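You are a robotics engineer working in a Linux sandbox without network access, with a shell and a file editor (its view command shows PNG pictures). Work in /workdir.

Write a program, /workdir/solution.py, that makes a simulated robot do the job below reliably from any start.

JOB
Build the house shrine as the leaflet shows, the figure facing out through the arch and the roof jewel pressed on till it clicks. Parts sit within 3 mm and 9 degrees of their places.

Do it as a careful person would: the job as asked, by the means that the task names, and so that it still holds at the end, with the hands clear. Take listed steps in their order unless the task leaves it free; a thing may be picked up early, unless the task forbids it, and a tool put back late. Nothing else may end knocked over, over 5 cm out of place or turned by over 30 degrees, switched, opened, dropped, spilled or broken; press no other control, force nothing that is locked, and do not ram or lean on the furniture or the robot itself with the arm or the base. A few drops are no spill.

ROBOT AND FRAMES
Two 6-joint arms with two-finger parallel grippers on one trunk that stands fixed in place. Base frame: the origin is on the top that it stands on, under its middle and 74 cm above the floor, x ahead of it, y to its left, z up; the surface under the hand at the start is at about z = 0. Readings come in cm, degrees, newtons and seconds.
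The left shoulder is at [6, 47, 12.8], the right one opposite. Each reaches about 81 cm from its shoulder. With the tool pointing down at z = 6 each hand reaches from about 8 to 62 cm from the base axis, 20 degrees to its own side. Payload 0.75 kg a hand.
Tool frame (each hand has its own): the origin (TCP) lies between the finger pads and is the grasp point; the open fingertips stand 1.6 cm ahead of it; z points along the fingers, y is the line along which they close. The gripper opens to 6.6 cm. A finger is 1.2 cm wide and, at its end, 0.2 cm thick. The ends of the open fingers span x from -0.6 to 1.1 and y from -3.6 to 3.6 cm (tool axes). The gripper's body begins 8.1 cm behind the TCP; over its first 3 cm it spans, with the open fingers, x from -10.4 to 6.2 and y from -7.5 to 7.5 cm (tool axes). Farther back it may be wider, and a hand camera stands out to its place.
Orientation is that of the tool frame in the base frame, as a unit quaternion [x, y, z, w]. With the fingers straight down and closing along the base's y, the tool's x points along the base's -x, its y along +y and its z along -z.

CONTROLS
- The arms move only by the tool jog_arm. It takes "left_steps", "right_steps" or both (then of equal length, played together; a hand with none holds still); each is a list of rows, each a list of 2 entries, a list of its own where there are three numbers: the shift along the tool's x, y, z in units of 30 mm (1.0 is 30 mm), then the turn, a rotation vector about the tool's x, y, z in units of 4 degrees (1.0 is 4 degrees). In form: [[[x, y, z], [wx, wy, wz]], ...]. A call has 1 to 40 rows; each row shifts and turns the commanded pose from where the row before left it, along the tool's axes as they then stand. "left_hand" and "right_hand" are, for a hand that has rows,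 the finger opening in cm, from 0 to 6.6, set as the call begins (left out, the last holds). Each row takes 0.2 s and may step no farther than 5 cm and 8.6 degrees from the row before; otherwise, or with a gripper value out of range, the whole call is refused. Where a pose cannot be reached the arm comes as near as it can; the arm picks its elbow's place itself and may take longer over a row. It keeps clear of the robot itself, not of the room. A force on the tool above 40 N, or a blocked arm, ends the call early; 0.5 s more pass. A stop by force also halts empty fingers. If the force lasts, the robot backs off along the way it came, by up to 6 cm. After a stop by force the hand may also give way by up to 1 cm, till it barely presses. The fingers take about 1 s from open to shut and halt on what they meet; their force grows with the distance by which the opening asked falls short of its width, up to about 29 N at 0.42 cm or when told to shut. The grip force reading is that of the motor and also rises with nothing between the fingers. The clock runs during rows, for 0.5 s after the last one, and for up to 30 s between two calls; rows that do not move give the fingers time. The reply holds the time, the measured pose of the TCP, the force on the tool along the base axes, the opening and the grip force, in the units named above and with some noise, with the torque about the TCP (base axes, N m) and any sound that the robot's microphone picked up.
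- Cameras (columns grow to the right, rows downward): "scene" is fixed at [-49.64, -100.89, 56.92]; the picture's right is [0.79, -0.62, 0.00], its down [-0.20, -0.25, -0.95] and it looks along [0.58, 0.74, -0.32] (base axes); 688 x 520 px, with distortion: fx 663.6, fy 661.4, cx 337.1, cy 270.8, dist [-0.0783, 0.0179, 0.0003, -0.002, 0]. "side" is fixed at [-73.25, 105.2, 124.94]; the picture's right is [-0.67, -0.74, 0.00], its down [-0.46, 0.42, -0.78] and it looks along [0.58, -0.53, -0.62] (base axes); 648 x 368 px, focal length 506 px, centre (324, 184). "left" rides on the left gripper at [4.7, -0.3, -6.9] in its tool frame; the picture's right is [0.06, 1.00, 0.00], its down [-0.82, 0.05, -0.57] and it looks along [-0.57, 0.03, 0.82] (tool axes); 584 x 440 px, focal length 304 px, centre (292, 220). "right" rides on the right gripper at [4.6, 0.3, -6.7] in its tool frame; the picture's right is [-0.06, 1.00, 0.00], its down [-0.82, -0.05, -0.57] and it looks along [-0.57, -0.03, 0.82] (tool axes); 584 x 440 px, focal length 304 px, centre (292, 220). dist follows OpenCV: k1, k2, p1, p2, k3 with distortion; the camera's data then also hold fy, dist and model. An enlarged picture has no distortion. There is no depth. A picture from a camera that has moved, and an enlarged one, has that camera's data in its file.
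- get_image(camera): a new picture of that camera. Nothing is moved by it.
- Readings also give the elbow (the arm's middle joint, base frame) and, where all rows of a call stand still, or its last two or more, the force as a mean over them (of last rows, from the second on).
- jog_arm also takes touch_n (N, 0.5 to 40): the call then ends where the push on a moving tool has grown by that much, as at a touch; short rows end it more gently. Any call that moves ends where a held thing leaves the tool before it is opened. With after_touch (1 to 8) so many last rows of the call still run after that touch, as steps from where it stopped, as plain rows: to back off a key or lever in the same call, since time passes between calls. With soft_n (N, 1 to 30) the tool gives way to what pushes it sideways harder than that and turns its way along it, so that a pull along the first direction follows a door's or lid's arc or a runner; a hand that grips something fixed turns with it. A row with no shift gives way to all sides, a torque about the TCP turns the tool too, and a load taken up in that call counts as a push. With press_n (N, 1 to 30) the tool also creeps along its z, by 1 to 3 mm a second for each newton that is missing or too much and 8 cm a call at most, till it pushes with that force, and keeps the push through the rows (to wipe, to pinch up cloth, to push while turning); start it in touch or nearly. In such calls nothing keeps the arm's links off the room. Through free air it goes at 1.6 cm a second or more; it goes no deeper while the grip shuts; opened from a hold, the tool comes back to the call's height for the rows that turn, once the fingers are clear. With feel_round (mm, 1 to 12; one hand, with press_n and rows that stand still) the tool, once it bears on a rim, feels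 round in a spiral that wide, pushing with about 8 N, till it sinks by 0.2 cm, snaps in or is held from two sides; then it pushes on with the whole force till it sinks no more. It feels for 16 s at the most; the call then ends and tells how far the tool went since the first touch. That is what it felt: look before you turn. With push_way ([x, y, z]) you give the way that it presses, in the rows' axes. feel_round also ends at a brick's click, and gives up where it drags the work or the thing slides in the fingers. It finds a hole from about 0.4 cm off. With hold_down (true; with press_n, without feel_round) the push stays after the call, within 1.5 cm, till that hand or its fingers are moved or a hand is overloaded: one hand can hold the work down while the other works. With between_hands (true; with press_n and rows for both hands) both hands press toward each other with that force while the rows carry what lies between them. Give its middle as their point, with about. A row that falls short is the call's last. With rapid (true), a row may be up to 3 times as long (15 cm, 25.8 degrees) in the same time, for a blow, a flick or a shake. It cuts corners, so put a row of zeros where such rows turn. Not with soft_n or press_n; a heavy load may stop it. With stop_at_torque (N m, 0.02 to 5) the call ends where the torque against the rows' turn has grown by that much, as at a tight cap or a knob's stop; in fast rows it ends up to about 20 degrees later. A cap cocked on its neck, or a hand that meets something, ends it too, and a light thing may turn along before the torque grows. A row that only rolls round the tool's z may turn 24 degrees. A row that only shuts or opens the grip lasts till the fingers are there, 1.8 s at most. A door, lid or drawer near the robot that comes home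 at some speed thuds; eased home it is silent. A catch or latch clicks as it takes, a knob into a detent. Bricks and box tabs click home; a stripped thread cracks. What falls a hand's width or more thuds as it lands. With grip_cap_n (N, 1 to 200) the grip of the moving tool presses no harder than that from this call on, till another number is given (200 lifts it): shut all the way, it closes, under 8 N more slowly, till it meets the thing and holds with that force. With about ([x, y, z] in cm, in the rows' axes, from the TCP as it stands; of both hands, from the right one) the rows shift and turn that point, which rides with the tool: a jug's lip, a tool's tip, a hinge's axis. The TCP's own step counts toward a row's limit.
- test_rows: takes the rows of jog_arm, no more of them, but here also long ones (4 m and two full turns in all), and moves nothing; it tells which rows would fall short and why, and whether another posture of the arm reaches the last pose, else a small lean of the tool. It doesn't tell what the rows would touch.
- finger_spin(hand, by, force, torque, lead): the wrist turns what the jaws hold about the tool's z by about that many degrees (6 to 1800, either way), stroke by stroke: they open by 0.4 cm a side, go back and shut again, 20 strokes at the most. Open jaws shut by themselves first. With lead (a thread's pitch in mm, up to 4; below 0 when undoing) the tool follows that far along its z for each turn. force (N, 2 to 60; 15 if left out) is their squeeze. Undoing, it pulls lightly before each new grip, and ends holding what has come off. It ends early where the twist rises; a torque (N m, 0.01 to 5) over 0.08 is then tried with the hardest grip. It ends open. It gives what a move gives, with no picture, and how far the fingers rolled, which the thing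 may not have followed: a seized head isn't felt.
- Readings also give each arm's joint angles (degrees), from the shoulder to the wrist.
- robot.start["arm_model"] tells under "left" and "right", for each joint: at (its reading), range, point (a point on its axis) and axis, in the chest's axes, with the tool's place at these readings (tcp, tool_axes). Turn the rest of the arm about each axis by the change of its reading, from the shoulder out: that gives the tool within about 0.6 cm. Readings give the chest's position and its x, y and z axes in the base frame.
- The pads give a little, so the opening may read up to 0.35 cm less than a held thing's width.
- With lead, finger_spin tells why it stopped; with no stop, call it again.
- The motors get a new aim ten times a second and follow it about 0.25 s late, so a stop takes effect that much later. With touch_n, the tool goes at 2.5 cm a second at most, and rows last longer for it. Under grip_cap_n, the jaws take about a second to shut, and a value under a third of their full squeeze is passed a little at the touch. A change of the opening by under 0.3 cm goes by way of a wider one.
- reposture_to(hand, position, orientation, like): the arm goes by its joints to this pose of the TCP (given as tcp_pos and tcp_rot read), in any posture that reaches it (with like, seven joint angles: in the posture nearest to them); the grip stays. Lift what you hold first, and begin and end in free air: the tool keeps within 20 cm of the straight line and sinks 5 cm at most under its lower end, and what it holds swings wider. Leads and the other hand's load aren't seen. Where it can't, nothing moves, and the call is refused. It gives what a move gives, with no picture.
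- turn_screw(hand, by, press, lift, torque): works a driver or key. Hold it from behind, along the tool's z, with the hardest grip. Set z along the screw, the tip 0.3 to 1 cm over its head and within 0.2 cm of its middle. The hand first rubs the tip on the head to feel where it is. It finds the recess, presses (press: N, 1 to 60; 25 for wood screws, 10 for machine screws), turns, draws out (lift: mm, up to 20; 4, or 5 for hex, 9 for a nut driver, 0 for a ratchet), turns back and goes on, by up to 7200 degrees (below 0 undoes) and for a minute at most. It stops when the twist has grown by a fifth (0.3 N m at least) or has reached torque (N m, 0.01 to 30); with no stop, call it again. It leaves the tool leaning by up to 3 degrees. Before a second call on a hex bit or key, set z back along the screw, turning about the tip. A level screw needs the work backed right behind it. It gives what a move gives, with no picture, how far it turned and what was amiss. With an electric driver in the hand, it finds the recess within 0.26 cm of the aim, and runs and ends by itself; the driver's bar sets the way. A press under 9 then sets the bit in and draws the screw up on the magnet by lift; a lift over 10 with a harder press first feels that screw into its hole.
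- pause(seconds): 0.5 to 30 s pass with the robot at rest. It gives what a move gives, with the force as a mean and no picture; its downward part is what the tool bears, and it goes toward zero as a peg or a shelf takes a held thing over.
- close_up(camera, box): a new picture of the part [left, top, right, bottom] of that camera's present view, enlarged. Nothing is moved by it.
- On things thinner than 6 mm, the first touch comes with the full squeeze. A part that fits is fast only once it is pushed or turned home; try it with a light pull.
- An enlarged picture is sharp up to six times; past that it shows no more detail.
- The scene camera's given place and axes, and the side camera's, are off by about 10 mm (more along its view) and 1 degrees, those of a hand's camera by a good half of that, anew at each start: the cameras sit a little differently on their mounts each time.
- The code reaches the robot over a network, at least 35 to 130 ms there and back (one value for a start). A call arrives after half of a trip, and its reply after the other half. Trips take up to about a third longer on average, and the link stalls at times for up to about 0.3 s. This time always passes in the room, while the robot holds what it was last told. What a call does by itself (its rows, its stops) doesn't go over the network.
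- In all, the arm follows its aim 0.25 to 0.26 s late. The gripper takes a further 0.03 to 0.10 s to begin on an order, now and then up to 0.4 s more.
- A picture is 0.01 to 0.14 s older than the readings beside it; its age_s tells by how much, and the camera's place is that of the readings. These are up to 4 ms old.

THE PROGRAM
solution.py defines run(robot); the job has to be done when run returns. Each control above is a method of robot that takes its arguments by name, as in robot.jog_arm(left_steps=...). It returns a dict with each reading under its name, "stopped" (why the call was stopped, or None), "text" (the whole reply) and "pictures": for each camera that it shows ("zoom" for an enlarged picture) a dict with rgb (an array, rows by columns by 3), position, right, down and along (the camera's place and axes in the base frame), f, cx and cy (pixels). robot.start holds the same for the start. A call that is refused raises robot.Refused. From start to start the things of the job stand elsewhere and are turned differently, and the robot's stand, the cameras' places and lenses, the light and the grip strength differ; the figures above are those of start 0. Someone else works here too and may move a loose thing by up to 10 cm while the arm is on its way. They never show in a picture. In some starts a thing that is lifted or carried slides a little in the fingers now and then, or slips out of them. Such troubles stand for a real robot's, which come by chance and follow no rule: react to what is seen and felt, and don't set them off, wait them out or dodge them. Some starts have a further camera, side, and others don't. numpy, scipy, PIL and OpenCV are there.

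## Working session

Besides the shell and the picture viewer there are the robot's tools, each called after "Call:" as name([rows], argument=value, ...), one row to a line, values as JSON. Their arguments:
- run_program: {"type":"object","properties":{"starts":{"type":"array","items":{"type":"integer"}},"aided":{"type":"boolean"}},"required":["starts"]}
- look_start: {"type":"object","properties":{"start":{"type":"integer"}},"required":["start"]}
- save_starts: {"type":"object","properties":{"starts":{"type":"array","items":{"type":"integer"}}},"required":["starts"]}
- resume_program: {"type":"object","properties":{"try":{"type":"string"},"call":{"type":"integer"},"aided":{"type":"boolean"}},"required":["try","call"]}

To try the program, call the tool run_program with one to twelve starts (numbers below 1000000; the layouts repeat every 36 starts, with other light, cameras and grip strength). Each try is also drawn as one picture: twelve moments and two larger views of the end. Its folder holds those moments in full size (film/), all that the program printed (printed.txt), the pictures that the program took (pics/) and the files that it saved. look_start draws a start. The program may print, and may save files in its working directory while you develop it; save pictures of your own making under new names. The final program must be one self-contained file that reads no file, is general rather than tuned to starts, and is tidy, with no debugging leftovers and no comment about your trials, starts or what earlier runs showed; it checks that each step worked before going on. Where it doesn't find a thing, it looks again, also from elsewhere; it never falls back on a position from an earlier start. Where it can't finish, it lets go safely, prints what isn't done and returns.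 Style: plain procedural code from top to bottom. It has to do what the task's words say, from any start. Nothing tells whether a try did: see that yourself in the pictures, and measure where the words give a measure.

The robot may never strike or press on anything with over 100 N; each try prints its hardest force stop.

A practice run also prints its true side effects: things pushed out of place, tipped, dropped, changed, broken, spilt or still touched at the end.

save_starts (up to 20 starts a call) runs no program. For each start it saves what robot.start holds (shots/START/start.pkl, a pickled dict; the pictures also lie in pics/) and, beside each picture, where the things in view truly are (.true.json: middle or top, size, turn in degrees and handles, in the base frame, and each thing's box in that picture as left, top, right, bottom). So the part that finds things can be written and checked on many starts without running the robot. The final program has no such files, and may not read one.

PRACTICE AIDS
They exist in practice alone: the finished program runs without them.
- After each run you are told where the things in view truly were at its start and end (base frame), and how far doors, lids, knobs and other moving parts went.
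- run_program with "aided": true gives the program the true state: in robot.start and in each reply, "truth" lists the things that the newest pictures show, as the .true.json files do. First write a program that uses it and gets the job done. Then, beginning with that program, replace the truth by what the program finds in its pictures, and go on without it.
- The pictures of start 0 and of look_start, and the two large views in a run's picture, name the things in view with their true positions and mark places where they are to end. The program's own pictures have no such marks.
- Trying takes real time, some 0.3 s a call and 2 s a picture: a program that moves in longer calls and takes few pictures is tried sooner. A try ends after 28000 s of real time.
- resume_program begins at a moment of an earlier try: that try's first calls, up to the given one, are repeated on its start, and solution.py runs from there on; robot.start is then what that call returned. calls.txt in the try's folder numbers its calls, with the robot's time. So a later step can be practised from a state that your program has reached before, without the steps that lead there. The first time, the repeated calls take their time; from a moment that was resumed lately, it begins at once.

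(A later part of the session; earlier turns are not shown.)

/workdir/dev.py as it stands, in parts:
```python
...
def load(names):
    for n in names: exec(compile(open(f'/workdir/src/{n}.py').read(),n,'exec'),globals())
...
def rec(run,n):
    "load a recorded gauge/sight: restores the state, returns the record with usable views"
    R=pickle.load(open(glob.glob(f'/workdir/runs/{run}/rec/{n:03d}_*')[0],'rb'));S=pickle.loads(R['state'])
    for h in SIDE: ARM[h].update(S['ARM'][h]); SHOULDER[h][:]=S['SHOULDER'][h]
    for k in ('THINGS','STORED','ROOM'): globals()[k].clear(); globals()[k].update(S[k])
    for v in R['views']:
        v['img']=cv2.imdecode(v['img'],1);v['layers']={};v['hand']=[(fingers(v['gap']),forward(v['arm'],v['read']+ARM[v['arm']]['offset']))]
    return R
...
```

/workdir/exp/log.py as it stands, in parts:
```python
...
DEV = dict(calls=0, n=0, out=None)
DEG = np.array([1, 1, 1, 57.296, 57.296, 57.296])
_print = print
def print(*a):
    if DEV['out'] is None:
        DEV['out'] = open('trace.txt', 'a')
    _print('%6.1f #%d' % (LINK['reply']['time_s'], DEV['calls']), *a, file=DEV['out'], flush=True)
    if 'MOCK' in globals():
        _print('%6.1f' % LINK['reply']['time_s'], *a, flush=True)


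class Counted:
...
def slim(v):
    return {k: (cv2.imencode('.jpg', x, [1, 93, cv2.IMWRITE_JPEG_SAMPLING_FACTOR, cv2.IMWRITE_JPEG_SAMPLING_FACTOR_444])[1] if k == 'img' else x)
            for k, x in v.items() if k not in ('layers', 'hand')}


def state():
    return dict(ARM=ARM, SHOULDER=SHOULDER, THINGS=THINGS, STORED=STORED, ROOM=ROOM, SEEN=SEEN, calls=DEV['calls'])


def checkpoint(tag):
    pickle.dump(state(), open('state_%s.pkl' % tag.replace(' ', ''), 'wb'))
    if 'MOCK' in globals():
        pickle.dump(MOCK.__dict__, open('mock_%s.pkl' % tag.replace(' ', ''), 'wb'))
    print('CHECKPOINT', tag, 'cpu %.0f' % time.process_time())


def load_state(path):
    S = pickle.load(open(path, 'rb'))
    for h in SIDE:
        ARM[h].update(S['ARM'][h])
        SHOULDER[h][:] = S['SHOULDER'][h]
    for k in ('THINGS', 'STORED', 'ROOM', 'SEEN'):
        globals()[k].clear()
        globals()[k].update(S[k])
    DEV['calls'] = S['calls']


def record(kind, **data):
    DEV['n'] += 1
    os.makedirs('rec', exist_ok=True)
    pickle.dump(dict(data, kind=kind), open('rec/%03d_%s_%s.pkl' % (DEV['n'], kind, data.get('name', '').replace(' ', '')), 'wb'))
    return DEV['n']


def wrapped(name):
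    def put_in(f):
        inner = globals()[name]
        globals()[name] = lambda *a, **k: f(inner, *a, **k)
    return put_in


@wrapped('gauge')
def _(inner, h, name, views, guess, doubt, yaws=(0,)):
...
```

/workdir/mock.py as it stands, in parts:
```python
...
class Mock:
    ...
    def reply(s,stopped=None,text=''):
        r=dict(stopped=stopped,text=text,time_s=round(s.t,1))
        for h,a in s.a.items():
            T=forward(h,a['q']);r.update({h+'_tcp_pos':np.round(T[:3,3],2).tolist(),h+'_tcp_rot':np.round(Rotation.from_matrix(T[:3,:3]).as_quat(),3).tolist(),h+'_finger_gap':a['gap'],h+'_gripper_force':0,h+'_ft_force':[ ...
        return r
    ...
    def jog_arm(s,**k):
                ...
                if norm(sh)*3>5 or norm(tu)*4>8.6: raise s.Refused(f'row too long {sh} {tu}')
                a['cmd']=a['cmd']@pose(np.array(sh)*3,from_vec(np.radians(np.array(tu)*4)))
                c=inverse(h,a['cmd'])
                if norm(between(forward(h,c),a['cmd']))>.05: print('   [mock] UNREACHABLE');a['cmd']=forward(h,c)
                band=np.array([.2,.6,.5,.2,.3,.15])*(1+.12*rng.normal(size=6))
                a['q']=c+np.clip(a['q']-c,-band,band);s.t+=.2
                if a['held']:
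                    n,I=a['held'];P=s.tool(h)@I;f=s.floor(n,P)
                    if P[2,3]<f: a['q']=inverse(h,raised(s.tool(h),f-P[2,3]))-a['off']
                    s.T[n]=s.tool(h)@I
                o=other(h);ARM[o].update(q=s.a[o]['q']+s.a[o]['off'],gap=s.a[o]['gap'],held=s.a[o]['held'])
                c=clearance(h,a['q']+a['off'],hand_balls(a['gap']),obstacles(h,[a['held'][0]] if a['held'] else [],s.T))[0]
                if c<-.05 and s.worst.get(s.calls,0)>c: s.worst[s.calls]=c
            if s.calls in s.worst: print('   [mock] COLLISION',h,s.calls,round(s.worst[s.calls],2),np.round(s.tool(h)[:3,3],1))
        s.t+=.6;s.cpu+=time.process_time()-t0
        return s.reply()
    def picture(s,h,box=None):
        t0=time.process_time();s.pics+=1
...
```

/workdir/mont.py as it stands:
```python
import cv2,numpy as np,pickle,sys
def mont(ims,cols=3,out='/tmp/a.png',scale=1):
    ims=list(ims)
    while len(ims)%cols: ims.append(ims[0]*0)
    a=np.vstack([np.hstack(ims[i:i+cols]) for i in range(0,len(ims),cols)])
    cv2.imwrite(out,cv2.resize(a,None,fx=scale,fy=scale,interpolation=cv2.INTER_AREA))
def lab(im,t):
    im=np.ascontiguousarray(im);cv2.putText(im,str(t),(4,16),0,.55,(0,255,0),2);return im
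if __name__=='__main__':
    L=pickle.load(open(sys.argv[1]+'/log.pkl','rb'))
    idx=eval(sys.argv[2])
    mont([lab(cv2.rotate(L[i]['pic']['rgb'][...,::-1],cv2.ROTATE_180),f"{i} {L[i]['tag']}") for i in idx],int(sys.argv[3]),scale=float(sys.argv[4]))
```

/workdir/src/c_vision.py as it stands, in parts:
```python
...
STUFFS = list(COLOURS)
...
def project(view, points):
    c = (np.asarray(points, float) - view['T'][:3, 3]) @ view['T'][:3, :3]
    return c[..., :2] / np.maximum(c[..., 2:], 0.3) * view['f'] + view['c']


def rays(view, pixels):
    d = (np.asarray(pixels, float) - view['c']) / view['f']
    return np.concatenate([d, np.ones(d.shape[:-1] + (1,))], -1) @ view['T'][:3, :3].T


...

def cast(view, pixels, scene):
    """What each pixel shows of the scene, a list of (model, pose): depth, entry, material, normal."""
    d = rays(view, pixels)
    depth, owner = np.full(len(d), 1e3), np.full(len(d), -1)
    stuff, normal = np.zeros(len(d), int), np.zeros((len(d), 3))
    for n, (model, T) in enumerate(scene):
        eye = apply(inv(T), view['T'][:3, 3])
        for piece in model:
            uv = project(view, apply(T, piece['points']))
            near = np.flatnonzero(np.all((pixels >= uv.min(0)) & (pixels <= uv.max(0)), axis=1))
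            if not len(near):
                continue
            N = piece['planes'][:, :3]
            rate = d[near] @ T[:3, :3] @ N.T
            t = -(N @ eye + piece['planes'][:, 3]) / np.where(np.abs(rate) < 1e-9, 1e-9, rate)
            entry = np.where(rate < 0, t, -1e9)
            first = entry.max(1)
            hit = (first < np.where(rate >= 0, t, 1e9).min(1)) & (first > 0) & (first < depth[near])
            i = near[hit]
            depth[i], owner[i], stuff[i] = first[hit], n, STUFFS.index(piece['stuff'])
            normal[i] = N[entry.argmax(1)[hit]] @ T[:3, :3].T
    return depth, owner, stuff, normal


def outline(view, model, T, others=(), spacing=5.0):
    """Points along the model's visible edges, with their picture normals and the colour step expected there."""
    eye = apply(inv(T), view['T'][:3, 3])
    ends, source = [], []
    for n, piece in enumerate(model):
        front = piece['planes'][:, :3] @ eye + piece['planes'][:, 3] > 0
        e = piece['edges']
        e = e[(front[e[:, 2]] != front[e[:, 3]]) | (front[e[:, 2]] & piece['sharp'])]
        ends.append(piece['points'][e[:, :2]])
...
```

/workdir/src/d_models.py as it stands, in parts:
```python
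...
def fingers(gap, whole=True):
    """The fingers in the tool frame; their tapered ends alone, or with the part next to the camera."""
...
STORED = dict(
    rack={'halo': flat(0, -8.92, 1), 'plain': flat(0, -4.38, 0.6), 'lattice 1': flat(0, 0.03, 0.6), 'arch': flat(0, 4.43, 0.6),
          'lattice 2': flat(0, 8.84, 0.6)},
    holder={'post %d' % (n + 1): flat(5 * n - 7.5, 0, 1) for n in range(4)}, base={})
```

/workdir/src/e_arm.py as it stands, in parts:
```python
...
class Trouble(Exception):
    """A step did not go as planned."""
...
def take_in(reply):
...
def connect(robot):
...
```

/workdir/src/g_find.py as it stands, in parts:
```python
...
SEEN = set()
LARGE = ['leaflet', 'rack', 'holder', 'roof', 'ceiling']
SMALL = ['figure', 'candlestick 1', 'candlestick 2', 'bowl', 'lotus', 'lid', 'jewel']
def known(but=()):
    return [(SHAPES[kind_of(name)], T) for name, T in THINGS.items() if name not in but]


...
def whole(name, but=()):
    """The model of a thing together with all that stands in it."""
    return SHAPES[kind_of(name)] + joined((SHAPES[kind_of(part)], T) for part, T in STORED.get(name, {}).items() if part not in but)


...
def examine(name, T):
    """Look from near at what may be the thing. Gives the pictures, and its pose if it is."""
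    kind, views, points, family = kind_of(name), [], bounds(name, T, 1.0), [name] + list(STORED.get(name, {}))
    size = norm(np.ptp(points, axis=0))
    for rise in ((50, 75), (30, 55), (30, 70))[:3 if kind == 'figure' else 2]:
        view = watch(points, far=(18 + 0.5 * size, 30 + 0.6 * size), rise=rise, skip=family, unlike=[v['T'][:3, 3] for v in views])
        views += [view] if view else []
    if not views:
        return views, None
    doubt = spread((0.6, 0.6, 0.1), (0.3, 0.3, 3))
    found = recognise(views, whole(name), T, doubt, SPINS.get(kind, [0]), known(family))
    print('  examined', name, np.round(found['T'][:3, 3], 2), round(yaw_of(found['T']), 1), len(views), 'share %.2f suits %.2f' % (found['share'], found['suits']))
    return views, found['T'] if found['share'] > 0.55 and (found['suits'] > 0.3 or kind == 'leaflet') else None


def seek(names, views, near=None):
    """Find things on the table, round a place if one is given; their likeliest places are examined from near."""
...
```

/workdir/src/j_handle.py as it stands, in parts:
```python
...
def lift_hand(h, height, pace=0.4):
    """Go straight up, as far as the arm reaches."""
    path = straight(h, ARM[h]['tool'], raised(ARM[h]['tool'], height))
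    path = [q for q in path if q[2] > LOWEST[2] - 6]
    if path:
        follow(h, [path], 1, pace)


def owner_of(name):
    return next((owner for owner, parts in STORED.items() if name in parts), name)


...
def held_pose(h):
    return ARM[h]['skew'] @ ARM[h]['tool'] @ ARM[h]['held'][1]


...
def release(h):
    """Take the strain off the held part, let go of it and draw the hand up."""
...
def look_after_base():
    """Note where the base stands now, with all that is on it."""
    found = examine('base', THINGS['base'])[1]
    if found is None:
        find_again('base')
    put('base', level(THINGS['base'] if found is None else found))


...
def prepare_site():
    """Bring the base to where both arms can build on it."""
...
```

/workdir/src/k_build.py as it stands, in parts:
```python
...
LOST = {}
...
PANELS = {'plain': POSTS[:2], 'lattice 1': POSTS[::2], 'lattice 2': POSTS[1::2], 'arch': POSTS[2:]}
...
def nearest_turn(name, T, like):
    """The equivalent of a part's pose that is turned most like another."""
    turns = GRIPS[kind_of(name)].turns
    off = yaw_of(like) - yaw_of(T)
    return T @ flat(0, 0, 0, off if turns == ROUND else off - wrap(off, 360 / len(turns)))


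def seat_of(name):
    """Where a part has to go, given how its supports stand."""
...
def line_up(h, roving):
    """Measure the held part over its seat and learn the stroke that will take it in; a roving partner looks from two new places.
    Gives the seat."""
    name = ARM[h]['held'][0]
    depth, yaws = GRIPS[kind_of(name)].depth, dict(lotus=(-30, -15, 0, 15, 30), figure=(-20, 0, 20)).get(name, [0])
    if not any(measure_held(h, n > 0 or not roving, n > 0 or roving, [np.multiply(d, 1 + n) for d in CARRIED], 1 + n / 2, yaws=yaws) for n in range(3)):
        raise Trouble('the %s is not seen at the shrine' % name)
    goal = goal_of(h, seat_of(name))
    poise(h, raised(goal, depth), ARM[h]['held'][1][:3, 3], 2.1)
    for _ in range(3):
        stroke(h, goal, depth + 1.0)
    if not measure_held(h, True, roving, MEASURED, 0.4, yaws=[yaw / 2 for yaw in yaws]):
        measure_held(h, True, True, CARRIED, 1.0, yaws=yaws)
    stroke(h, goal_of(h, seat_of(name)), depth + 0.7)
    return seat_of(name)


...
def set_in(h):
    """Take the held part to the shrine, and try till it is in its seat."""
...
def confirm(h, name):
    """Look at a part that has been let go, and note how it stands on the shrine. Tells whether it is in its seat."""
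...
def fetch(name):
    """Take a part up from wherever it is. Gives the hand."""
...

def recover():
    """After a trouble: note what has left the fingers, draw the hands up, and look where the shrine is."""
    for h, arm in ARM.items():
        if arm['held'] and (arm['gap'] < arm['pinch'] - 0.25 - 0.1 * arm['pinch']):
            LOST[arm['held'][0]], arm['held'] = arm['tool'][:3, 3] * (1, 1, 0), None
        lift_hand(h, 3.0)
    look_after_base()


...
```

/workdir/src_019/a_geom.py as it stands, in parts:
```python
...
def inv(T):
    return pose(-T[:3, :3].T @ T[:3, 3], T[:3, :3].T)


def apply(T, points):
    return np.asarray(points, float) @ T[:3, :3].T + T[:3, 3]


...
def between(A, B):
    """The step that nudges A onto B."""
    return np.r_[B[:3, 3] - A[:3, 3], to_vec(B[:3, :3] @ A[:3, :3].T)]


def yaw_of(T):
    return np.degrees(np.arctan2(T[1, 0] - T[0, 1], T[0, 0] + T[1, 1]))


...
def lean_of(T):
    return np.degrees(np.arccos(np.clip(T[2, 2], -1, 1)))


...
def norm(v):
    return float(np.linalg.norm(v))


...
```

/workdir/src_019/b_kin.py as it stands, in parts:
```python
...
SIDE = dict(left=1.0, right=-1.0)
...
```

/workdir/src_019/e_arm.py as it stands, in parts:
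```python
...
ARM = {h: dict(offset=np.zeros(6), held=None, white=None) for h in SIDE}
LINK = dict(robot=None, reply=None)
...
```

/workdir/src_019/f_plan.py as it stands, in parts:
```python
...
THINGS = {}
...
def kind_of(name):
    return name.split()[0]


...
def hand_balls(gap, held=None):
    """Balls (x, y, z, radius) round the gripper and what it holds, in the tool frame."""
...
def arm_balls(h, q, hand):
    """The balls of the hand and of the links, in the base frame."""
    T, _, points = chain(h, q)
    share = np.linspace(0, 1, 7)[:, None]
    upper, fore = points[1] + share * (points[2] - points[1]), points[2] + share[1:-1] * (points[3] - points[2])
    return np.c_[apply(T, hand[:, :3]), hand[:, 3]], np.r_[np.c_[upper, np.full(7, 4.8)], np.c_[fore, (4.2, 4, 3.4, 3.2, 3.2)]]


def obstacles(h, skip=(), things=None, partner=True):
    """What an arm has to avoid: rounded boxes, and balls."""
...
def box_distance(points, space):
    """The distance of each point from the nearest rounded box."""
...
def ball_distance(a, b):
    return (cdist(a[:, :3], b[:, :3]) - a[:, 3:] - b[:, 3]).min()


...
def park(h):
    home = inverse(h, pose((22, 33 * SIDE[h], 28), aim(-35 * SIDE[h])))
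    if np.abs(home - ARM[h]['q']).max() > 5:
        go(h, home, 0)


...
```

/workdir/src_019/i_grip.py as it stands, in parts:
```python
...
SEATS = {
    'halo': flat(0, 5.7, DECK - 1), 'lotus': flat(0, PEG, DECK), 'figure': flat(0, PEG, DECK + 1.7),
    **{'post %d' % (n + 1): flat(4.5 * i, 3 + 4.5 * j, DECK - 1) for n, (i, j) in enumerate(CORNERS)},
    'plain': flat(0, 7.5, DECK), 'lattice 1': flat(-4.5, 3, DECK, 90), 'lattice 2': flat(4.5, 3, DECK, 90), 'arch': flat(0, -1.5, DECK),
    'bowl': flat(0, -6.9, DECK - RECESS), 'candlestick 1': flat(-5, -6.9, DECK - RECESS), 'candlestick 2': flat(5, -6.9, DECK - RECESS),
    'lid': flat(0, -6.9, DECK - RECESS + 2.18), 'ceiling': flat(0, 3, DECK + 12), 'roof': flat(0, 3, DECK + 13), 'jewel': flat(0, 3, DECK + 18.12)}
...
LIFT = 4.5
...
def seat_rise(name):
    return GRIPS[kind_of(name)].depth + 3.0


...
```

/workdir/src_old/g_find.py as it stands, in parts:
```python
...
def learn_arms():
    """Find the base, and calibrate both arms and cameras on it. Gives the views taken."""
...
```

```bash
cd /workdir; python - <<'EOF'
s=open('src/g_find.py').read()
s=s.replace("    return views, found['T'] if found['share'] > 0.55 and (found['suits'] > 0.3 or kind == 'leaflet') else None",
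"    return views, found['T'] if found['share'] > 0.5 + 0.05 * (name in SMALL) and found['suits'] > dict(leaflet=-1, roof=0.2).get(kind, 0.3) else None")
open('src/g_find.py','w').write(s)
s=open('src/k_build.py').read()
s=s[:s.index("def recover(")]+'''def draw_up(h):
    """Lift the held part clear of what it may stand in; note it as lost if it has left the fingers."""
    arm, name = ARM[h], ARM[h]['held'][0]
    over = between(seat_of(name), held_pose(h))
    if arm['gap'] < 0.9 * arm['pinch'] - 0.15:
        LOST[name], arm['held'] = arm['tool'][:3, 3] * (1, 1, 0), None
    lift_hand(h, max(seat_rise(name) - over[2], 1.0) if norm(over[:2]) < 3 else LIFT)


def holder():
    return next((h for h in SIDE if ARM[h]['held']), None)


def seat_part(name):
    """Put a part in its place on the shrine."""
    for attempt in range(4):
        try:
            if attempt:
                if holder():
                    draw_up(holder())
                look_after_base()
            h = holder() or fetch(name)
            set_in(h)
            release(h)
            if confirm(h, name):
                return
        except Trouble as trouble:
            print(trouble)
    raise Trouble('the %s is not in its seat' % name)
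'''
open('src/k_build.py','w').write(s)

s=open('exp/log.py').read()
s=s[:s.index("@wrapped('gauge')")]+'''def miss_of(h, goal):
    point, tool = ARM[h]['stance']['point'], ARM[h]['tool']
    R = THINGS['base'][:3, :3] if 'base' in THINGS else np.eye(3)
    return np.r_[(apply(tool, point) - apply(goal, point)) @ R, np.degrees(between(goal, tool)[3:]) @ R]


@wrapped('gauge')
def _(inner, name, views, guess, doubt, held, least, yaws=(0,)):
    before, vs, seen = pickle.dumps(state()), [dict(slim(v), hands=[T for _, T in v['hand']]) for v in views], {}
    old = globals()['fit']

    def spy(views, bodies, *a):
        C = old(views, bodies, *a)
        seen.update(part=bodies[0], C=C, views=views, bodies=bodies)
        return C
    globals()['fit'] = spy
    T = inner(name, views, guess, doubt, held, least, yaws)
    globals()['fit'] = old
    n = record('gauge', name=name, views=vs, guess=guess, doubt=doubt, yaws=yaws, held=held, least=least, state=before, T=T)
    part, marks = seen['part'], ''.join('+' if v.get('anchored') else '-' for v in views)
    if len(seen['bodies']) > 1:
        B, seat = inv(THINGS['base']), seat_of(name)
        off = between(B @ seat, B @ nearest_turn(name, part['T'], seat)) * DEG
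        tops = [apply(B @ THINGS[s], (0, 0, 13))[:2] - SEATS[s][:2, 3] for s in PANELS.get(name, [])]
        print('  gauge', n, name, marks, 'OK' if T is not None else 'LOW', '%.2f' % part['share'], np.round(part['counts'][:, 0] / np.maximum(part['counts'][:, 1], 1), 2),
              'moved', between(B @ guess, B @ part['T']) * DEG, 'off', off, 'sd', np.sqrt(np.diag(seen['C'])[:3]) * 10, *tops)
    else:
        print('  gauge', n, name, 'FAILED', marks)
    return T


@wrapped('examine')
def _(inner, name, T):
    before = pickle.dumps(state())
    views, found = inner(name, T)
    record('examine', name=name, views=[slim(v) for v in views], guess=T, T=found, state=before)
    return views, found


@wrapped('sight')
def _(inner, h, name):
    owner = owner_of(name)
    T, before, seen = THINGS[owner], pickle.dumps(state()), {}
    old = globals()['locate']

    def spy(views, *a):
        seen.update(view=slim(views[0]), found=old(views, *a))
        return seen['found']
    globals()['locate'] = spy
    there = inner(h, name)
    globals()['locate'] = old
    n = record('sight', name=name, h=h, views=[seen['view']], state=before, T=seen['found']['T'])
    print('  sight', n, name, h, there, 'share %.2f suits %.2f' % (seen['found']['share'], seen['found']['suits']), between(T, seen['found']['T']) * DEG)
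    return there


@wrapped('poise')
def _(inner, h, goal, point, height):
    calls = DEV['calls']
    inner(h, goal, point, height)
    print('  poise', DEV['calls'] - calls, miss_of(h, goal), 'q', np.round(ARM[h]['q']))


@wrapped('sink')
def _(inner, h, goal, heights, *a, **k):
    height = inner(h, goal, heights, *a, **k)
    m = miss_of(h, goal)
    print('    sink %.2f: %.2f' % (heights[-1], height), m[[0, 1, 3, 4, 5]], 'fz', LINK['reply'][h + '_ft_force'][2])
    return height


@wrapped('press')
def _(inner, h, force):
    before = apply(ARM[h]['tool'], ARM[h]['stance']['point'])
    inner(h, force)
    print('    press', force, apply(ARM[h]['tool'], ARM[h]['stance']['point']) - before, LINK['reply'][h + '_ft_force'], LINK['clicks'])


for _name in ('insert', 'feed_panel', 'confirm'):
    @wrapped(_name)
    def _(inner, *a, _name=_name):
        result = inner(*a)
        print('  >>', _name, result)
        DEV['score'] += dict(insert='.x', feed_panel=('', 'f'), confirm=('', 'C'))[_name][not result]
        return result


@wrapped('grasp')
def _(inner, name, target, rise):
    h = inner(name, target, rise)
    print('  grasped', name, h, 'gap', ARM[h]['gap'], LINK['reply'][h + '_gripper_force'], 'tilt %.0f' % (180 - lean_of(ARM[h]['tool'])))
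    return h


@wrapped('building_site')
def _(inner):
    site, blockers = inner()
    print('site', THINGS['base'][:2, 3], round(yaw_of(THINGS['base'])), '->', site[:2, 3], round(yaw_of(site)), blockers)
    return site, blockers


def whole_job(robot, resume=None, first=None, last=None, parts=None, limit=1e9):
    robot = Counted(robot)
    connect(robot)
    DEV['score'] = ''
    try:
        if resume:
            load_state(resume)
            take_in(robot.start)
        else:
            views = learn_arms()
            seek(LARGE, views)
            seek(SMALL, views)
            del views
            checkpoint('survey')
        if not first:
            prepare_site()
            checkpoint('site')
        for name in list(SEATS)[list(SEATS).index(first) if first else 0:]:
            if parts and kind_of(name) not in parts:
                continue
            if LINK['reply']['time_s'] > limit:
                break
            print('=====', name)
            DEV['score'] += ' ' + name[:2]
            seat_part(name)
            checkpoint(name)
            if name == last:
                break
        for h in SIDE:
            park(h)
    except Exception:
        print(traceback.format_exc())
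        _print(traceback.format_exc()[-200:])
    _print('built', len(STORED['base']), DEV['score'], LINK['reply']['time_s'], 'cpu %.0f' % time.process_time())


def run(robot):
    tag = os.environ.get('FROM')
    if tag:
        MOCK.__dict__.update(pickle.load(open('mock_%s.pkl' % tag.replace(' ', ''), 'rb')))
        MOCK.cpu = 0
        MOCK.start.update(MOCK.reply())
        order = ['survey', 'site'] + list(SEATS)
        whole_job(robot, 'state_%s.pkl' % tag.replace(' ', ''), None if tag == 'survey' else order[order.index(tag) + 1], os.environ.get('TO'))
    else:
        whole_job(robot)
'''
s=s.replace("SEEN=SEEN, calls","SEEN=SEEN, LOST=LOST, calls").replace("for k in ('THINGS', 'STORED', 'ROOM', 'SEEN'):","for k in ('THINGS', 'STORED', 'ROOM', 'SEEN', 'LOST'):")
open('exp/log.py','w').write(s)
s=open('mock.py').read()
s=s.replace("if P[2,3]<f: a['q']=","if n=='jewel' and f>15 and P[2,3]<f-1: text='sound: a click'\n                    if P[2,3]<f: a['q']=").replace("        return s.reply()\n    def picture","        return s.reply(text=text)\n    def picture")
open('mock.py','w').write(s)
EOF
export OMP_NUM_THREADS=1 OPENBLAS_NUM_THREADS=1; rm -rf /tmp/mock_start*; (timeout 560 python mock.py 16 exp/log.py > /tmp/m16.txt 2>&1 &) ; timeout 560 python mock.py 5 exp/log.py > /tmp/m5.txt 2>&1; tail -n 60 /tmp/m5.txt | cut -c1-220; tail -n 5 /tmp/m16.txt | cut -c1-220
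```

```text
 996.2   poise 1 [-0.01  0.03  2.06  1.2   0.83  0.08] q [53. 38. 64. 17. 86. 69.]
 998.0     sink 1.70: 1.88 [ 0.11 -0.06  0.47  0.26  0.07] fz 0
 999.8     sink 1.70: 1.67 [-0.    0.03  0.56  0.49  0.01] fz 0
1001.6     sink 1.70: 1.68 [-0.    0.03  0.56  0.47  0.12] fz 0
1007.4   gauge 84 bowl +++ OK 0.96 [0.96 0.89 0.98] moved [-0.01  0.01  0.    0.    0.05 -0.03] off [-0.02  0.04  1.68  0.56  0.52  0.  ] sd [0.15 0.18 0.14]
1009.2     sink 1.40: 1.37 [-0.    0.01  0.38  0.34 -0.01] fz 0
1012.0     sink 0.35: 0.37 [-0.   -0.01 -0.18 -0.18 -0.01] fz 0
1013.6     sink -0.03: 0.01 [ 0.03 -0.01 -0.36 -0.35 -0.  ] fz 0
1015.2     sink -0.30: -0.00 [ 0.02 -0.01 -0.66 -0.48 -0.03] fz 0
1016.8     sink -0.45: -0.00 [ 0.05 -0.05 -1.09 -0.92 -0.07] fz 0
1016.8   gauge 85 bowl ++ OK 0.92 [0.71 0.99] moved [-0.01 -0.01  0.   -0.03  0.05  0.03] off [ 0.04 -0.06 -0.   -1.12 -0.86  0.  ] sd [0.28 0.21 0.18]
1016.8   >> insert True
   [mock] release bowl [-0.    0.06  0.    0.91 -0.88 -0.  ]
1021.4   gauge 86 bowl ++ OK 0.95 [0.88 1.  ] moved [ 0.   -0.    0.   -0.05 -0.03 -0.  ] off [ 0.   -0.    0.   -0.05 -0.03  0.  ] sd [0.22 0.24 0.17]
1021.4   >> confirm True
1021.4 CHECKPOINT bowl cpu 424
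1021.4 ===== candlestick 1
1030.8   sight 87 candlestick 1 right True share 0.95 suits 0.78 [ 0.02  0.02 -0.01  0.03  0.03  0.  ]
1032.0   poise 1 [-0.02  0.07  2.64  3.42  2.18  0.03] q [ 45.  15.  98.   4.  60. -17.]
1033.6     sink 1.70: 1.76 [ 0.05 -0.05  2.23  1.4   0.05] fz 0
1035.2     sink 0.60: 0.59 [0.   0.01 0.94 0.57 0.1 ] fz 0
1036.8     sink -0.01: -0.01 [-0.   -0.01  0.16  0.04 -0.05] fz 0
   [mock] grasp candlestick 1 [-0.1  -0.04  0.1 ]
1038.4   grasped candlestick 1 right gap 0.88 0 tilt 12
1051.8   gauge 88 candlestick 1 ++ OK 0.87 [0.87 0.85] moved [-0.05  0.01  0.01  0.18 -0.11  0.02] off [-0.14  0.01  2.69  0.29  0.1  -0.  ] sd [0.2  0.18 0.37]
1053.0   poise 1 [0.   0.03 2.04 0.82 0.61 0.02] q [  53.   31.   69.    8.   90. -139.]
1054.8     sink 1.70: 1.81 [ 0.03 -0.07  0.32  0.32  0.07] fz 0
1056.6     sink 1.70: 1.66 [ 0.01  0.04  0.43  0.31 -0.03] fz 0
1058.4     sink 1.70: 1.68 [-0.01  0.01  0.43  0.31 -0.03] fz 0
1063.2   gauge 89 candlestick 1 +++ OK 0.87 [0.87 0.9  0.84] moved [-0.   -0.01  0.   -0.04  0.04  0.02] off [-0.01 -0.    1.68  0.4   0.35 -0.  ] sd [0.12 0.14 0.18]
1065.0     sink 1.40: 1.39 [0.   0.03 0.28 0.36 0.03] fz 0
1067.8     sink 0.35: 0.36 [ 0.01  0.02 -0.1  -0.06  0.06] fz 0
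1069.4     sink -0.04: 0.00 [ 0.02  0.02 -0.23 -0.28  0.01] fz 0
1071.0     sink -0.30: -0.01 [ 0.    0.03 -0.48 -0.48  0.01] fz 0
1072.6     sink -0.45: -0.00 [ 0.04 -0.   -0.87 -0.78 -0.01] fz 0
1072.6   gauge 90 candlestick 1 ++ OK 0.83 [0.87 0.78] moved [-0.   -0.    0.   -0.02 -0.03  0.01] off [ 0.04 -0.   -0.   -0.9  -0.82  0.  ] sd [0.2  0.17 0.2 ]
1072.6   >> insert True
   [mock] release candlestick 1 [-0.02  0.02  0.    0.87 -0.62  0.  ]
1077.2   gauge 91 candlestick 1 ++ OK 0.86 [0.9  0.82] moved [-0.   -0.    0.    0.01  0.02  0.  ] off [-0.   -0.    0.    0.01  0.02  0.  ] sd [0.21 0.21 0.22]
1077.2   >> confirm True
1077.2 CHECKPOINT candlestick 1 cpu 462
1077.2 ===== candlestick 2
1089.4   sight 92 candlestick 2 left True share 0.92 suits 0.75 [ 0.05 -0.04 -0.   -0.   -0.01  0.  ]
1090.6   poise 1 [ 0.08  0.06  2.58  1.38 -4.03  0.05] q [ 61.  13. 100.  -0.  59.   1.]
1092.2     sink 1.70: 1.70 [-0.    0.01  0.87 -2.67 -0.03] fz 0
1093.8     sink 0.60: 0.60 [ 0.01 -0.01  0.36 -1.16  0.05] fz 0
1095.4     sink -0.00: 0.03 [-0.04 -0.04 -0.04 -0.21  0.02] fz 0
   [mock] grasp candlestick 2 [-0.07 -0.18  0.11]
1097.0   grasped candlestick 2 left gap 0.88 0 tilt 12
1110.2   gauge 93 candlestick 2 ++ OK 0.89 [0.96 0.82] moved [ 0.01 -0.06  0.02  0.11  0.06 -0.02] off [ 0.03 -0.02  2.81  0.01 -0.11 -0.  ] sd [0.21 0.14 0.21]
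1111.4   poise 1 [ 0.05  0.01  1.99  0.37 -0.79  0.02] q [ 58.  35.  61.  12.  86. -96.]
1113.2     sink 1.70: 1.78 [-0.06  0.03  0.14 -0.33 -0.01] fz 0
1115.0     sink 1.70: 1.69 [ 0.03  0.03  0.26 -0.42 -0.14] fz 0
1116.8     sink 1.70: 1.71 [-0.02 -0.03  0.14 -0.33 -0.01] fz 0
1122.8   gauge 94 candlestick 2 +++ OK 0.90 [0.96 0.92 0.81] moved [ 0.01  0.   -0.    0.   -0.09  0.04] off [-0.   -0.02  1.71  0.15 -0.42  0.  ] sd [0.13 0.13 0.15]
1124.6     sink 1.40: 1.40 [ 0.   -0.01  0.15 -0.42  0.01] fz 0
1127.4     sink 0.35: 0.41 [-0.   -0.01  0.03  0.06 -0.04] fz 0
1129.0     sink 0.01: 0.00 [-0.   -0.03 -0.09  0.17 -0.  ] fz 0
1130.6     sink -0.30: 0.01 [-0.06 -0.03 -0.21  0.5   0.04] fz 0
1132.2     sink -0.45: 0.00 [-0.12 -0.09 -0.45  0.97 -0.01] fz 0
1123.0     sink 1.70: 1.69 [-0.03  0.01 -3.02 -0.06 -0.09] fz 0
1124.6     sink 0.60: 0.60 [ 0.01 -0.   -1.42 -0.03 -0.02] fz 0
1126.2     sink 0.00: 0.01 [ 0.02 -0.   -0.42 -0.1  -0.  ] fz 0
   [mock] grasp lid [-0.04 -0.18  0.1 ]
1127.8   grasped lid left gap 1.14 0 tilt 12
```

```bash
cd /workdir; sed -i "s/    poise(h, raised(goal, depth), ARM\[h\]\['held'\]\[1\]\[:3, 3\], 2.1)/    poise(h, raised(goal, depth - 0.3), ARM[h]['held'][1][:3, 3], 2.4)/" src/k_build.py; sed -n '/===== lattice 1/,/===== lattice 2/p' /tmp/m5.txt | cut -c1-200; grep -c COLLISION /tmp/m5.txt /tmp/m16.txt; grep ">> .* False\|LOW\|FAILED" /tmp/m5.txt /tmp/m16.txt | cut -c1-200 | head; export OMP_NUM_THREADS=1 OPENBLAS_NUM_THREADS=1; (FROM="candlestick 1" timeout 500 python -m cProfile -o /tmp/prof.out mock.py 16 exp/log.py > /tmp/m16b.txt 2>&1 &) ; FROM="candlestick 1" timeout 500 python mock.py 5 exp/log.py > /tmp/m5b.txt 2>&1; grep -v "sink\|poise" /tmp/m5b.txt | tail -n 32 | cut -c1-200
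```

```text
 737.0 ===== lattice 1
 749.0   sight 58 lattice 1 right True share 0.98 suits 0.88 [ 0.   -0.   -0.01  0.   -0.02 -0.05]
 750.2   poise 1 [ 0.06 -0.08  2.86  2.54  0.36 -0.04] q [ 22.   2. 105.   0.  75.  19.]
 751.8     sink 1.70: 1.71 [ 0.03 -0.03  1.72  0.27  0.08] fz 0
 753.4     sink 0.60: 0.57 [0.   0.04 0.78 0.19 0.08] fz 0
 755.0     sink -0.03: 0.00 [ 0.01 -0.03 -0.07 -0.01  0.03] fz 0
   [mock] grasp lattice 1 [ 0.05  0.02 -0.01]
 756.6   grasped lattice 1 right gap 0.4 0 tilt 0
 768.0   gauge 59 lattice 1 ++ OK 0.89 [0.82 0.99] moved [-0.03  0.06  0.04  0.08  0.15  0.01] off [-0.17  0.17 13.95  0.52  0.57  0.08] sd [0.4  0.25 0.37] [ 0. -0.] [-0. -0.]
 769.2   poise 1 [ 0.12 -0.04  2.27 -0.45 -0.69 -0.01] q [66.  9. 70.  0. 99. 54.]
 771.0     sink 13.00: 13.11 [ 0.09 -0.02 -0.19 -0.37  0.08] fz 0
 772.8     sink 13.00: 13.03 [-0.03 -0.02 -0.16 -0.14 -0.03] fz 0
 774.6     sink 13.00: 12.99 [ 0.    0.04 -0.05 -0.16 -0.03] fz 0
 779.0   gauge 60 lattice 1 +++ OK 0.85 [0.82 0.78 1.  ] moved [ 0.01 -0.01  0.   -0.03 -0.06  0.03] off [ 0.04  0.01 12.99 -0.08 -0.21 -0.06] sd [0.22 0.19 0.23] [ 0. -0.] [ 0. -0.]
 780.8     sink 12.70: 12.73 [ 0.05 -0.01 -0.2  -0.2   0.08] fz 0
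 783.6     sink 11.65: 11.62 [-0.01  0.01  0.07  0.12  0.05] fz 0
 783.6   gauge 61 lattice 1 ++ OK 0.87 [0.78 0.99] moved [ 0.    0.   -0.    0.   -0.   -0.05] off [-0.    0.01 11.62  0.07  0.12  0.01] sd [0.24 0.27 0.29] [-0.   -0.01] [ 0. -0.]
 785.2     sink 11.27: 11.31 [ 0.04 -0.01  0.06  0.01  0.03] fz 0
 786.8     sink 10.96: 10.92 [ 0.01  0.    0.07  0.12 -0.05] fz 0
 786.8   gauge 62 lattice 1 ++ OK 0.86 [0.77 0.99] moved [-0.03  0.01 -0.01  0.04  0.06  0.04] off [-0.01  0.   10.91  0.1   0.18  0.03] sd [0.25 0.27 0.28] [-0. -0.] [-0. -0.]
 788.6     sink 9.61: 9.39 [ 0.01 -0.03  0.1   0.19  0.01] fz 0
 790.4     sink 8.70: 8.56 [ 0.02 -0.    0.1   0.19  0.08] fz 0
 790.4   gauge 63 lattice 1 ++ OK 0.89 [0.79 0.99] moved [ 0.02 -0.01  0.   -0.03 -0.03 -0.04] off [ 0.06 -0.02  8.57  0.07  0.16  0.03] sd [0.31 0.24 0.26] [-0. -0.] [ 0. -0.]
 792.2     sink 7.27: 7.25 [-0.01  0.03  0.06  0.04  0.05] fz 0
 794.0     sink 5.95: 6.02 [-0.07  0.05 -0.05  0.05  0.04] fz 0
 795.8     sink 4.72: 5.09 [ 0.1  -0.06 -0.34 -0.49  0.02] fz 0
 797.6     sink 3.79: 4.13 [ 0.08 -0.04 -0.32 -0.39 -0.02] fz 0
 799.4     sink 2.83: 2.84 [ 0.02 -0.01 -0.02  0.03  0.07] fz 0
 801.2     sink 1.54: 1.49 [-0.03  0.03 -0.    0.02  0.07] fz 0
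 803.0     sink 0.70: 0.73 [-0.    0.03  0.01  0.01  0.01] fz 0
 803.0   >> feed_panel True
 804.6     sink 0.33: 0.28 [-0.    0.01 -0.11 -0.1   0.05] fz 0
 806.2     sink -0.12: 0.00 [ 0.05 -0.01 -0.24 -0.32  0.08] fz 0
 807.8     sink -0.30: 0.00 [ 0.    0.   -0.37 -0.42  0.09] fz 0
 809.4     sink -0.45: 0.00 [-0.    0.02 -0.51 -0.63  0.1 ] fz 0
 809.4   gauge 64 lattice 1 ++ OK 0.97 [0.86 1.  ] moved [-0.    0.02  0.    0.21  0.06 -0.03] off [-0.    0.04  0.01 -0.3  -0.57  0.05] sd [1.09 0.3  0.35] [-0. -0.] [ 0. -0.]
 809.4   >> insert True
   [mock] release lattice 1 [-0.01 -0.    0.    0.67 -0.33  0.05]
 814.0   gauge 65 lattice 1 ++ OK 0.94 [0.85 1.  ] moved [-0.   -0.01 -0.   -0.03  0.02  0.03] off [-0.   -0.01  0.   -0.03  0.02  0.07] sd [0.57 0.33 0.25] [ 0. -0.] [ 0. -0.]
 814.0   >> confirm True
 814.0 CHECKPOINT lattice 1 cpu 320
 814.0 ===== lattice 2
/tmp/m5.txt:0
/tmp/m16.txt:1
   [mock] release ceiling [ 0.   -0.04 -0.   -0.95 -0.35 -0.09]
1266.2   gauge 15 ceiling +- OK 0.99 [0.99] moved [-0.   -0.    0.01  0.   -0.02 -0.12] off [-0.    0.    0.01  0.   -0.02 -0.07] sd [0.79 0.59 0.57]
1266.2   >> confirm True
1266.2 CHECKPOINT ceiling cpu 115
1266.2 ===== roof
1280.2   sight 16 roof left True share 0.85 suits 0.68 [ 0.05 -0.07  0.02 -0.03  0.03 -0.01]
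   [mock] grasp roof [-0.21 -0.08  0.22]
1287.8   grasped roof left gap 3.26 0 tilt 24
1301.2   gauge 17 roof +- OK 0.91 [0.88 0.93] moved [ 0.05 -0.02  0.01 -0.04 -0.01 -0.02] off [ 0.07 -0.03  3.35  0.16 -0.26 -0.05] sd [0.55 1.18 0.72]
1313.8   gauge 18 roof ++- OK 0.89 [0.87 0.87 0.92] moved [ 0.    0.    0.   -0.02 -0.02  0.03] off [-0.02  0.01  2.4  -0.03  0.32  0.07] sd [0.33 0.33 0.38]
1326.4   gauge 19 roof +- OK 0.90 [0.87 0.93] moved [ 0.01  0.01  0.    0.01 -0.04  0.02] off [-0.03  0.02 -0.   -0.01 -0.15 -0.04] sd [0.61 0.36 0.65]
1326.4   >> insert True
   [mock] release roof [-0.02 -0.03  0.    0.17  0.02 -0.1 ]
1331.0   gauge 20 roof +- OK 0.87 [0.87] moved [-0.01  0.    0.   -0.   -0.03  0.01] off [-0.01  0.    0.   -0.   -0.03  0.01] sd [0.76 0.45 0.74]
1331.0   >> confirm True
1331.0 CHECKPOINT roof cpu 138
1331.0 ===== jewel
1343.2   sight 21 jewel right True share 1.00 suits 0.90 [-0.    0.09 -0.01 -0.    0.03  0.  ]
   [mock] grasp jewel [-0.21  0.2   0.25]
1350.8   grasped jewel right gap 2.15 0 tilt 36
1363.4   gauge 22 jewel ++ OK 1.00 [1. 1.] moved [-0.06 -0.02  0.03  0.11  0.08 -0.07] off [-0.11 -0.02  3.1   0.15  0.15  0.  ] sd [0.67 0.71 0.51]
1371.2   gauge 23 jewel +++ OK 0.96 [0.98 0.87 1.  ] moved [-0.01 -0.    0.    0.04  0.01 -0.  ] off [-0.02  0.02  1.84 -0.15 -0.22 -0.  ] sd [0.39 0.46 0.42]
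1382.2   gauge 24 jewel ++ OK 0.89 [0.79 0.98] moved [ 0.02  0.    0.01 -0.02 -0.11  0.02] off [ 0.02  0.06  0.   -1.46 -1.78  0.  ] sd [0.37 0.47 0.43]
1382.2    !! None ['sound: a click']
1383.8     press 6 [ 0.08 -0.68 -0.  ] [0, 0, 0] 1
1383.8   >> insert True
   [mock] release jewel [ 0.02 -0.68  0.   -0.59 -1.46  0.  ]
1388.4   gauge 25 jewel ++ OK 0.88 [0.79 0.95] moved [ 0.   -0.    0.    0.1  -0.13 -0.  ] off [ 0.    0.   -0.    0.1  -0.13 -0.  ] sd [0.46 0.52 0.46]
1388.4   >> confirm True
1388.4 CHECKPOINT jewel cpu 158
built 18  ca. li. ce. ro. je. 1394.8 cpu 158
sim 1394.800000000125 calls 816 pics 256 cpu 133.659362317 mock cpu 24.611535518
```

```bash
cd /workdir; grep -B3 -A2 COLLISION /tmp/m16.txt | cut -c1-200; sleep 20; tail -n 2 /tmp/m16b.txt; python - <<'EOF'
import pstats
pstats.Stats('/tmp/prof.out').sort_stats('cumtime').print_stats(32)
EOF
```

```text
 409.6     sink 0.00: 0.01 [-0.01  0.01  0.09  0.15 -0.05] fz 0
   [mock] grasp post 4 [-0.37 -0.03  0.29]
 411.2   grasped post 1 left gap 1.7 0 tilt 36
   [mock] COLLISION left 215 -3.63 [ 34.8 -13.4  17.1]
 428.2   gauge 29 post 1 +- OK 0.77 [0.62 0.94] moved [ 0.03 -0.12  0.02 -0.28 -0.15  0.06] off [-0.96  0.15  2.94 -0.55 -0.21  0.14] sd [0.32 1.18 1.13]
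 429.4   poise 1 [-0.03  0.05  2.31  0.4   0.17  0.07] q [ 61.  45.  39.  15.  63. -26.]
built 18  ca. li. ce. ro. je. 1379.2 cpu 181
sim 1379.2000000001244 calls 804 pics 253 cpu 154.70077939599986 mock cpu 26.234478569000146
Tue Dec 22 05:06:30 2026    /tmp/prof.out

         14519889 function calls (14502412 primitive calls) in 193.494 seconds

   Ordered by: cumulative time
   List reduced from 2665 to 32 due to restriction <32>

   ncalls  tottime  percall  cumtime  percall filename:lineno(function)
    441/1    0.013    0.000  193.497  193.497 {built-in method builtins.exec}
        1    0.002    0.002  193.497  193.497 mock.py:1(<module>)
        1    0.000    0.000  190.467  190.467 exp/log.py:212(run)
        1    0.000    0.000  190.465  190.465 exp/log.py:176(whole_job)
        5    0.000    0.000  190.105   38.021 /workdir/src/k_build.py:259(seat_part)
        5    0.000    0.000  151.357   30.271 /workdir/src/k_build.py:205(set_in)
   109/50    0.004    0.000  148.638    2.973 exp/log.py:71(<lambda>)
       15    0.001    0.000  142.504    9.500 /workdir/src/k_build.py:116(measure_held)
       20    0.004    0.000  128.001    6.400 exp/log.py:81(_)
       20    0.006    0.000  127.777    6.389 /workdir/src/k_build.py:89(gauge)
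        5    0.001    0.000  110.092   22.018 /workdir/src/k_build.py:140(line_up)
     1352    4.432    0.003  104.900    0.078 /workdir/src/c_vision.py:53(outline)
     1352   46.974    0.035   96.136    0.071 /workdir/src/c_vision.py:29(cast)
       70    0.003    0.000   87.371    1.248 /workdir/src/c_vision.py:272(locate)
       90    0.931    0.010   78.753    0.875 /workdir/src/c_vision.py:182(fit)
       85    0.003    0.000   78.425    0.923 exp/log.py:86(spy)
       45    0.002    0.000   69.779    1.551 /workdir/src/k_build.py:79(anchor)
       10    0.000    0.000   63.722    6.372 exp/log.py:154(_)
       70    0.166    0.002   50.332    0.719 /workdir/src/c_vision.py:259(search)
   744901   47.818    0.000   47.818    0.000 {method 'reduce' of 'numpy.ufunc' objects}
1462/1257    0.003    0.000   47.336    0.038 {built-in method builtins.any}
       10    0.001    0.000   47.331    4.733 /workdir/src/k_build.py:145(<genexpr>)
       20    0.003    0.000   43.089    2.154 /workdir/src/k_build.py:57(observe)
        5    0.001    0.000   35.100    7.020 /workdir/src/k_build.py:184(insert)
        5    0.001    0.000   28.620    5.724 /workdir/src/k_build.py:219(confirm)
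      180    0.004    0.000   28.315    0.157 exp/log.py:24(f)
       52   10.064    0.194   22.819    0.439 mock.py:80(picture)
       50    0.007    0.000   22.455    0.449 /workdir/src/e_arm.py:118(look)
       10    0.001    0.000   21.568    2.157 /workdir/src/f_plan.py:196(face)
       45    0.001    0.000   21.361    0.475 /workdir/src/k_build.py:50(skewed_look)
```

```bash
cd /workdir; python - <<'EOF'
s=open('src/c_vision.py').read()
old=s[s.index("def cast("):s.index("def outline(")]
new='''def cast(view, pixels, scene):
    """What each pixel shows of the scene, a list of (model, pose): depth, entry, material, normal."""
    (u, v), count = np.float32(pixels).T.copy(), len(pixels)
    depth, owner, stuff, normal = np.full(count, 1e3), np.full(count, -1), np.zeros(count, int), np.zeros((count, 3))
    for n, (model, T) in enumerate(scene):
        local = dict(view, T=inv(T) @ view['T'])
        d, uv = rays(local, pixels).T.copy(), project(local, np.concatenate([piece['points'] for piece in model]))
        starts = np.cumsum([0] + [len(piece['points']) for piece in model[:-1]])
        for piece, (u0, v0), (u1, v1) in zip(model, np.minimum.reduceat(uv, starts).tolist(), np.maximum.reduceat(uv, starts).tolist()):
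            near = np.flatnonzero((u >= u0) & (u <= u1) & (v >= v0) & (v <= v1))
            if not len(near):
                continue
            N = piece['planes'][:, :3]
            outside = N @ local['T'][:3, 3] + piece['planes'][:, 3]
            front, closing = outside > 0, (N / -(outside[:, None] + 1e-12)) @ d[:, near]
            if front.any():
                entry = closing[front].min(0)
                hit = (entry > closing[~front].max(0)) & (entry * depth[near] > 1)
                i = near[hit]
                depth[i], owner[i], stuff[i] = 1 / entry[hit], n, STUFFS.index(piece['stuff'])
                normal[i] = (N[front] @ T[:3, :3].T)[closing[front][:, hit].argmin(0)]
    return depth, owner, stuff, normal


'''
open('/tmp/oldcast.py','w').write(old.replace('def cast','def cast0'))
s=s.replace(old,new)
open('src/c_vision.py','w').write(s)
EOF
cat > t.py <<'EOF'
from dev import *
import time
exec(open('/tmp/oldcast.py').read())
R=rec('019_start16',63);v=R['views'][1]
scene=[(whole('base'),THINGS['base'])]+known(['base']+list(STORED['base']))+v['hand']
px=np.random.default_rng(0).uniform(0,1,(5000,2))*(584,440)
for f in (cast0,cast):
    t=time.time();r=f(v,px,scene);print(time.time()-t)
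a,b=cast0(v,px,scene),cast(v,px,scene)
print([np.abs(x-y).max() for x,y in zip(a,b)],(a[1]>=0).mean(),(a[1]!=b[1]).sum())
EOF
python t.py; cd /tmp/mock_start16; ls
```

```text
0.05749225616455078
0.024260520935058594
[np.float64(2.305355906173645e-11), np.int64(0), np.int64(0), np.float64(1.1102230246251565e-16)] 0.5094 0
mock_arch.pkl
mock_bowl.pkl
mock_candlestick1.pkl
mock_candlestick2.pkl
mock_ceiling.pkl
mock_figure.pkl
mock_halo.pkl
mock_jewel.pkl
mock_lattice1.pkl
mock_lattice2.pkl
mock_lid.pkl
mock_lotus.pkl
mock_plain.pkl
mock_post1.pkl
mock_post2.pkl
mock_post3.pkl
mock_post4.pkl
mock_roof.pkl
mock_site.pkl
mock_survey.pkl
rec
state_arch.pkl
state_bowl.pkl
state_candlestick1.pkl
state_candlestick2.pkl
state_ceiling.pkl
state_figure.pkl
state_halo.pkl
state_jewel.pkl
state_lattice1.pkl
state_lattice2.pkl
state_lid.pkl
state_lotus.pkl
state_plain.pkl
state_post1.pkl
state_post2.pkl
state_post3.pkl
state_post4.pkl
state_roof.pkl
state_site.pkl
state_survey.pkl
trace.txt
```

```bash
cd /workdir; python - <<'EOF'
s=open('mock.py').read()
s=s.replace("if c<-.05 and s.worst.get(s.calls,0)>c: s.worst[s.calls]=c","""if c<-.05 and s.worst.get(s.calls,0)>c:
                    s.worst[s.calls]=c;f,l=arm_balls(h,a['q']+a['off'],hand_balls(a['gap']));B=np.r_[f,l[7:]]
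                    print('   [mock] near',round(c,2),np.round(s.tool(h)[:3,3],1),[(n,int(np.argmin(d)),len(f),round(d.min(),1)) for n in s.T for d in [box_distance(B[:,:3],obstacles(h,things={n:s.T[n]},partner=False))-B[:,3]] if d.min()<0],round(ball_distance(B,obstacles(h)['balls']),1))""")
open('mock.py','w').write(s)
EOF
export OMP_NUM_THREADS=1 OPENBLAS_NUM_THREADS=1; FROM="figure" TO="post 1" timeout 500 python mock.py 16 exp/log.py 2>&1 | grep -v "sink\|poise" | cut -c1-200; grep -n "examined\|site" /tmp/m16.txt | cut -c1-150
```

```text
 393.8 ===== post 1
 403.8   sight 1 post 1 left True share 0.87 suits 0.69 [ 0.04 -0.12  0.1  -0.03 -0.01 -0.01]
   [mock] grasp post 4 [-0.32  0.01  0.21]
 411.4   grasped post 1 left gap 1.7 0 tilt 36
 424.6   gauge 2 post 1 ++ OK 0.77 [0.64 0.94] moved [-0.01 -0.07  0.01  0.03  0.02  0.04] off [-0.82  0.15  2.88 -0.34 -0.24 -0.03] sd [0.26 0.52 0.41]
 436.8   gauge 3 post 1 +++ OK 0.75 [0.69 0.67 0.94] moved [-0.   -0.02 -0.01 -0.07 -0.02 -0.03] off [-0.01 -0.04  1.95  0.03  0.09  0.03] sd [0.19 0.2  0.17]
 447.8   gauge 4 post 1 ++ OK 0.79 [0.68 0.94] moved [-0.01 -0.    0.01 -0.    0.05  0.01] off [-0.07  0.07  0.    0.    0.21  0.02] sd [0.28 0.22 0.26]
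 447.8   >> insert True
   [mock] release post 4 [ 0.08 -0.07  0.   -0.02 -0.14  0.03]
 452.6   gauge 5 post 1 +- OK 0.69 [0.69] moved [ 0.   -0.   -0.    0.01 -0.03 -0.03] off [ 0.   -0.   -0.    0.01 -0.03 -0.03] sd [0.6  0.28 0.73]
 452.6   >> confirm True
 452.6 CHECKPOINT post 1 cpu 12
built 4  po. 459.2 cpu 12
sim 459.1999999999883 calls 242 pics 89 cpu 8.721731525999997 mock cpu 3.218566456000003
2: 111.0   examined leaflet [52.22  3.91  0.  ] 0.0 2 share 1.00 suits 0.00
4: 118.4   examined rack [ 40.21 -29.81  -0.04] -2.6 2 share 0.83 suits 0.78
6: 126.4   examined holder [17.14 24.18 -0.04] -70.1 2 share 0.80 suits 0.75
8: 134.0   examined roof [39.28 40.97 -0.07] 96.0 2 share 0.81 suits 0.43
10: 141.6   examined ceiling [39.4  22.51 -0.03] 4.0 2 share 0.94 suits 0.77
12: 157.6   examined figure [ 40.52 -47.32  -0.02] 165.9 3 share 0.97 suits 0.65
14: 164.4   examined candlestick 1 [ 52.02 -37.79  -0.02] 0.0 2 share 0.93 suits 0.67
16: 173.2   examined candlestick 2 [ 32.71 -44.14  -0.01] -0.0 2 share 0.91 suits 0.73
18: 181.6   examined bowl [ 12.19 -24.55  -0.02] -0.0 2 share 0.97 suits 0.78
20: 190.8   examined lotus [ 44.93 -12.01   0.02] 13.0 2 share 0.91 suits 0.81
22: 203.0   examined lid [10.05  0.76 -0.01] 0.0 2 share 0.94 suits 0.51
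24: 211.2   examined jewel [14.92 -5.33  0.  ] 0.0 2 share 1.00 suits 0.72
26: 211.2 site [28.61 -6.69] -174 -> [28.61 -6.69] -174 []
27: 211.2 CHECKPOINT site cpu 155
```

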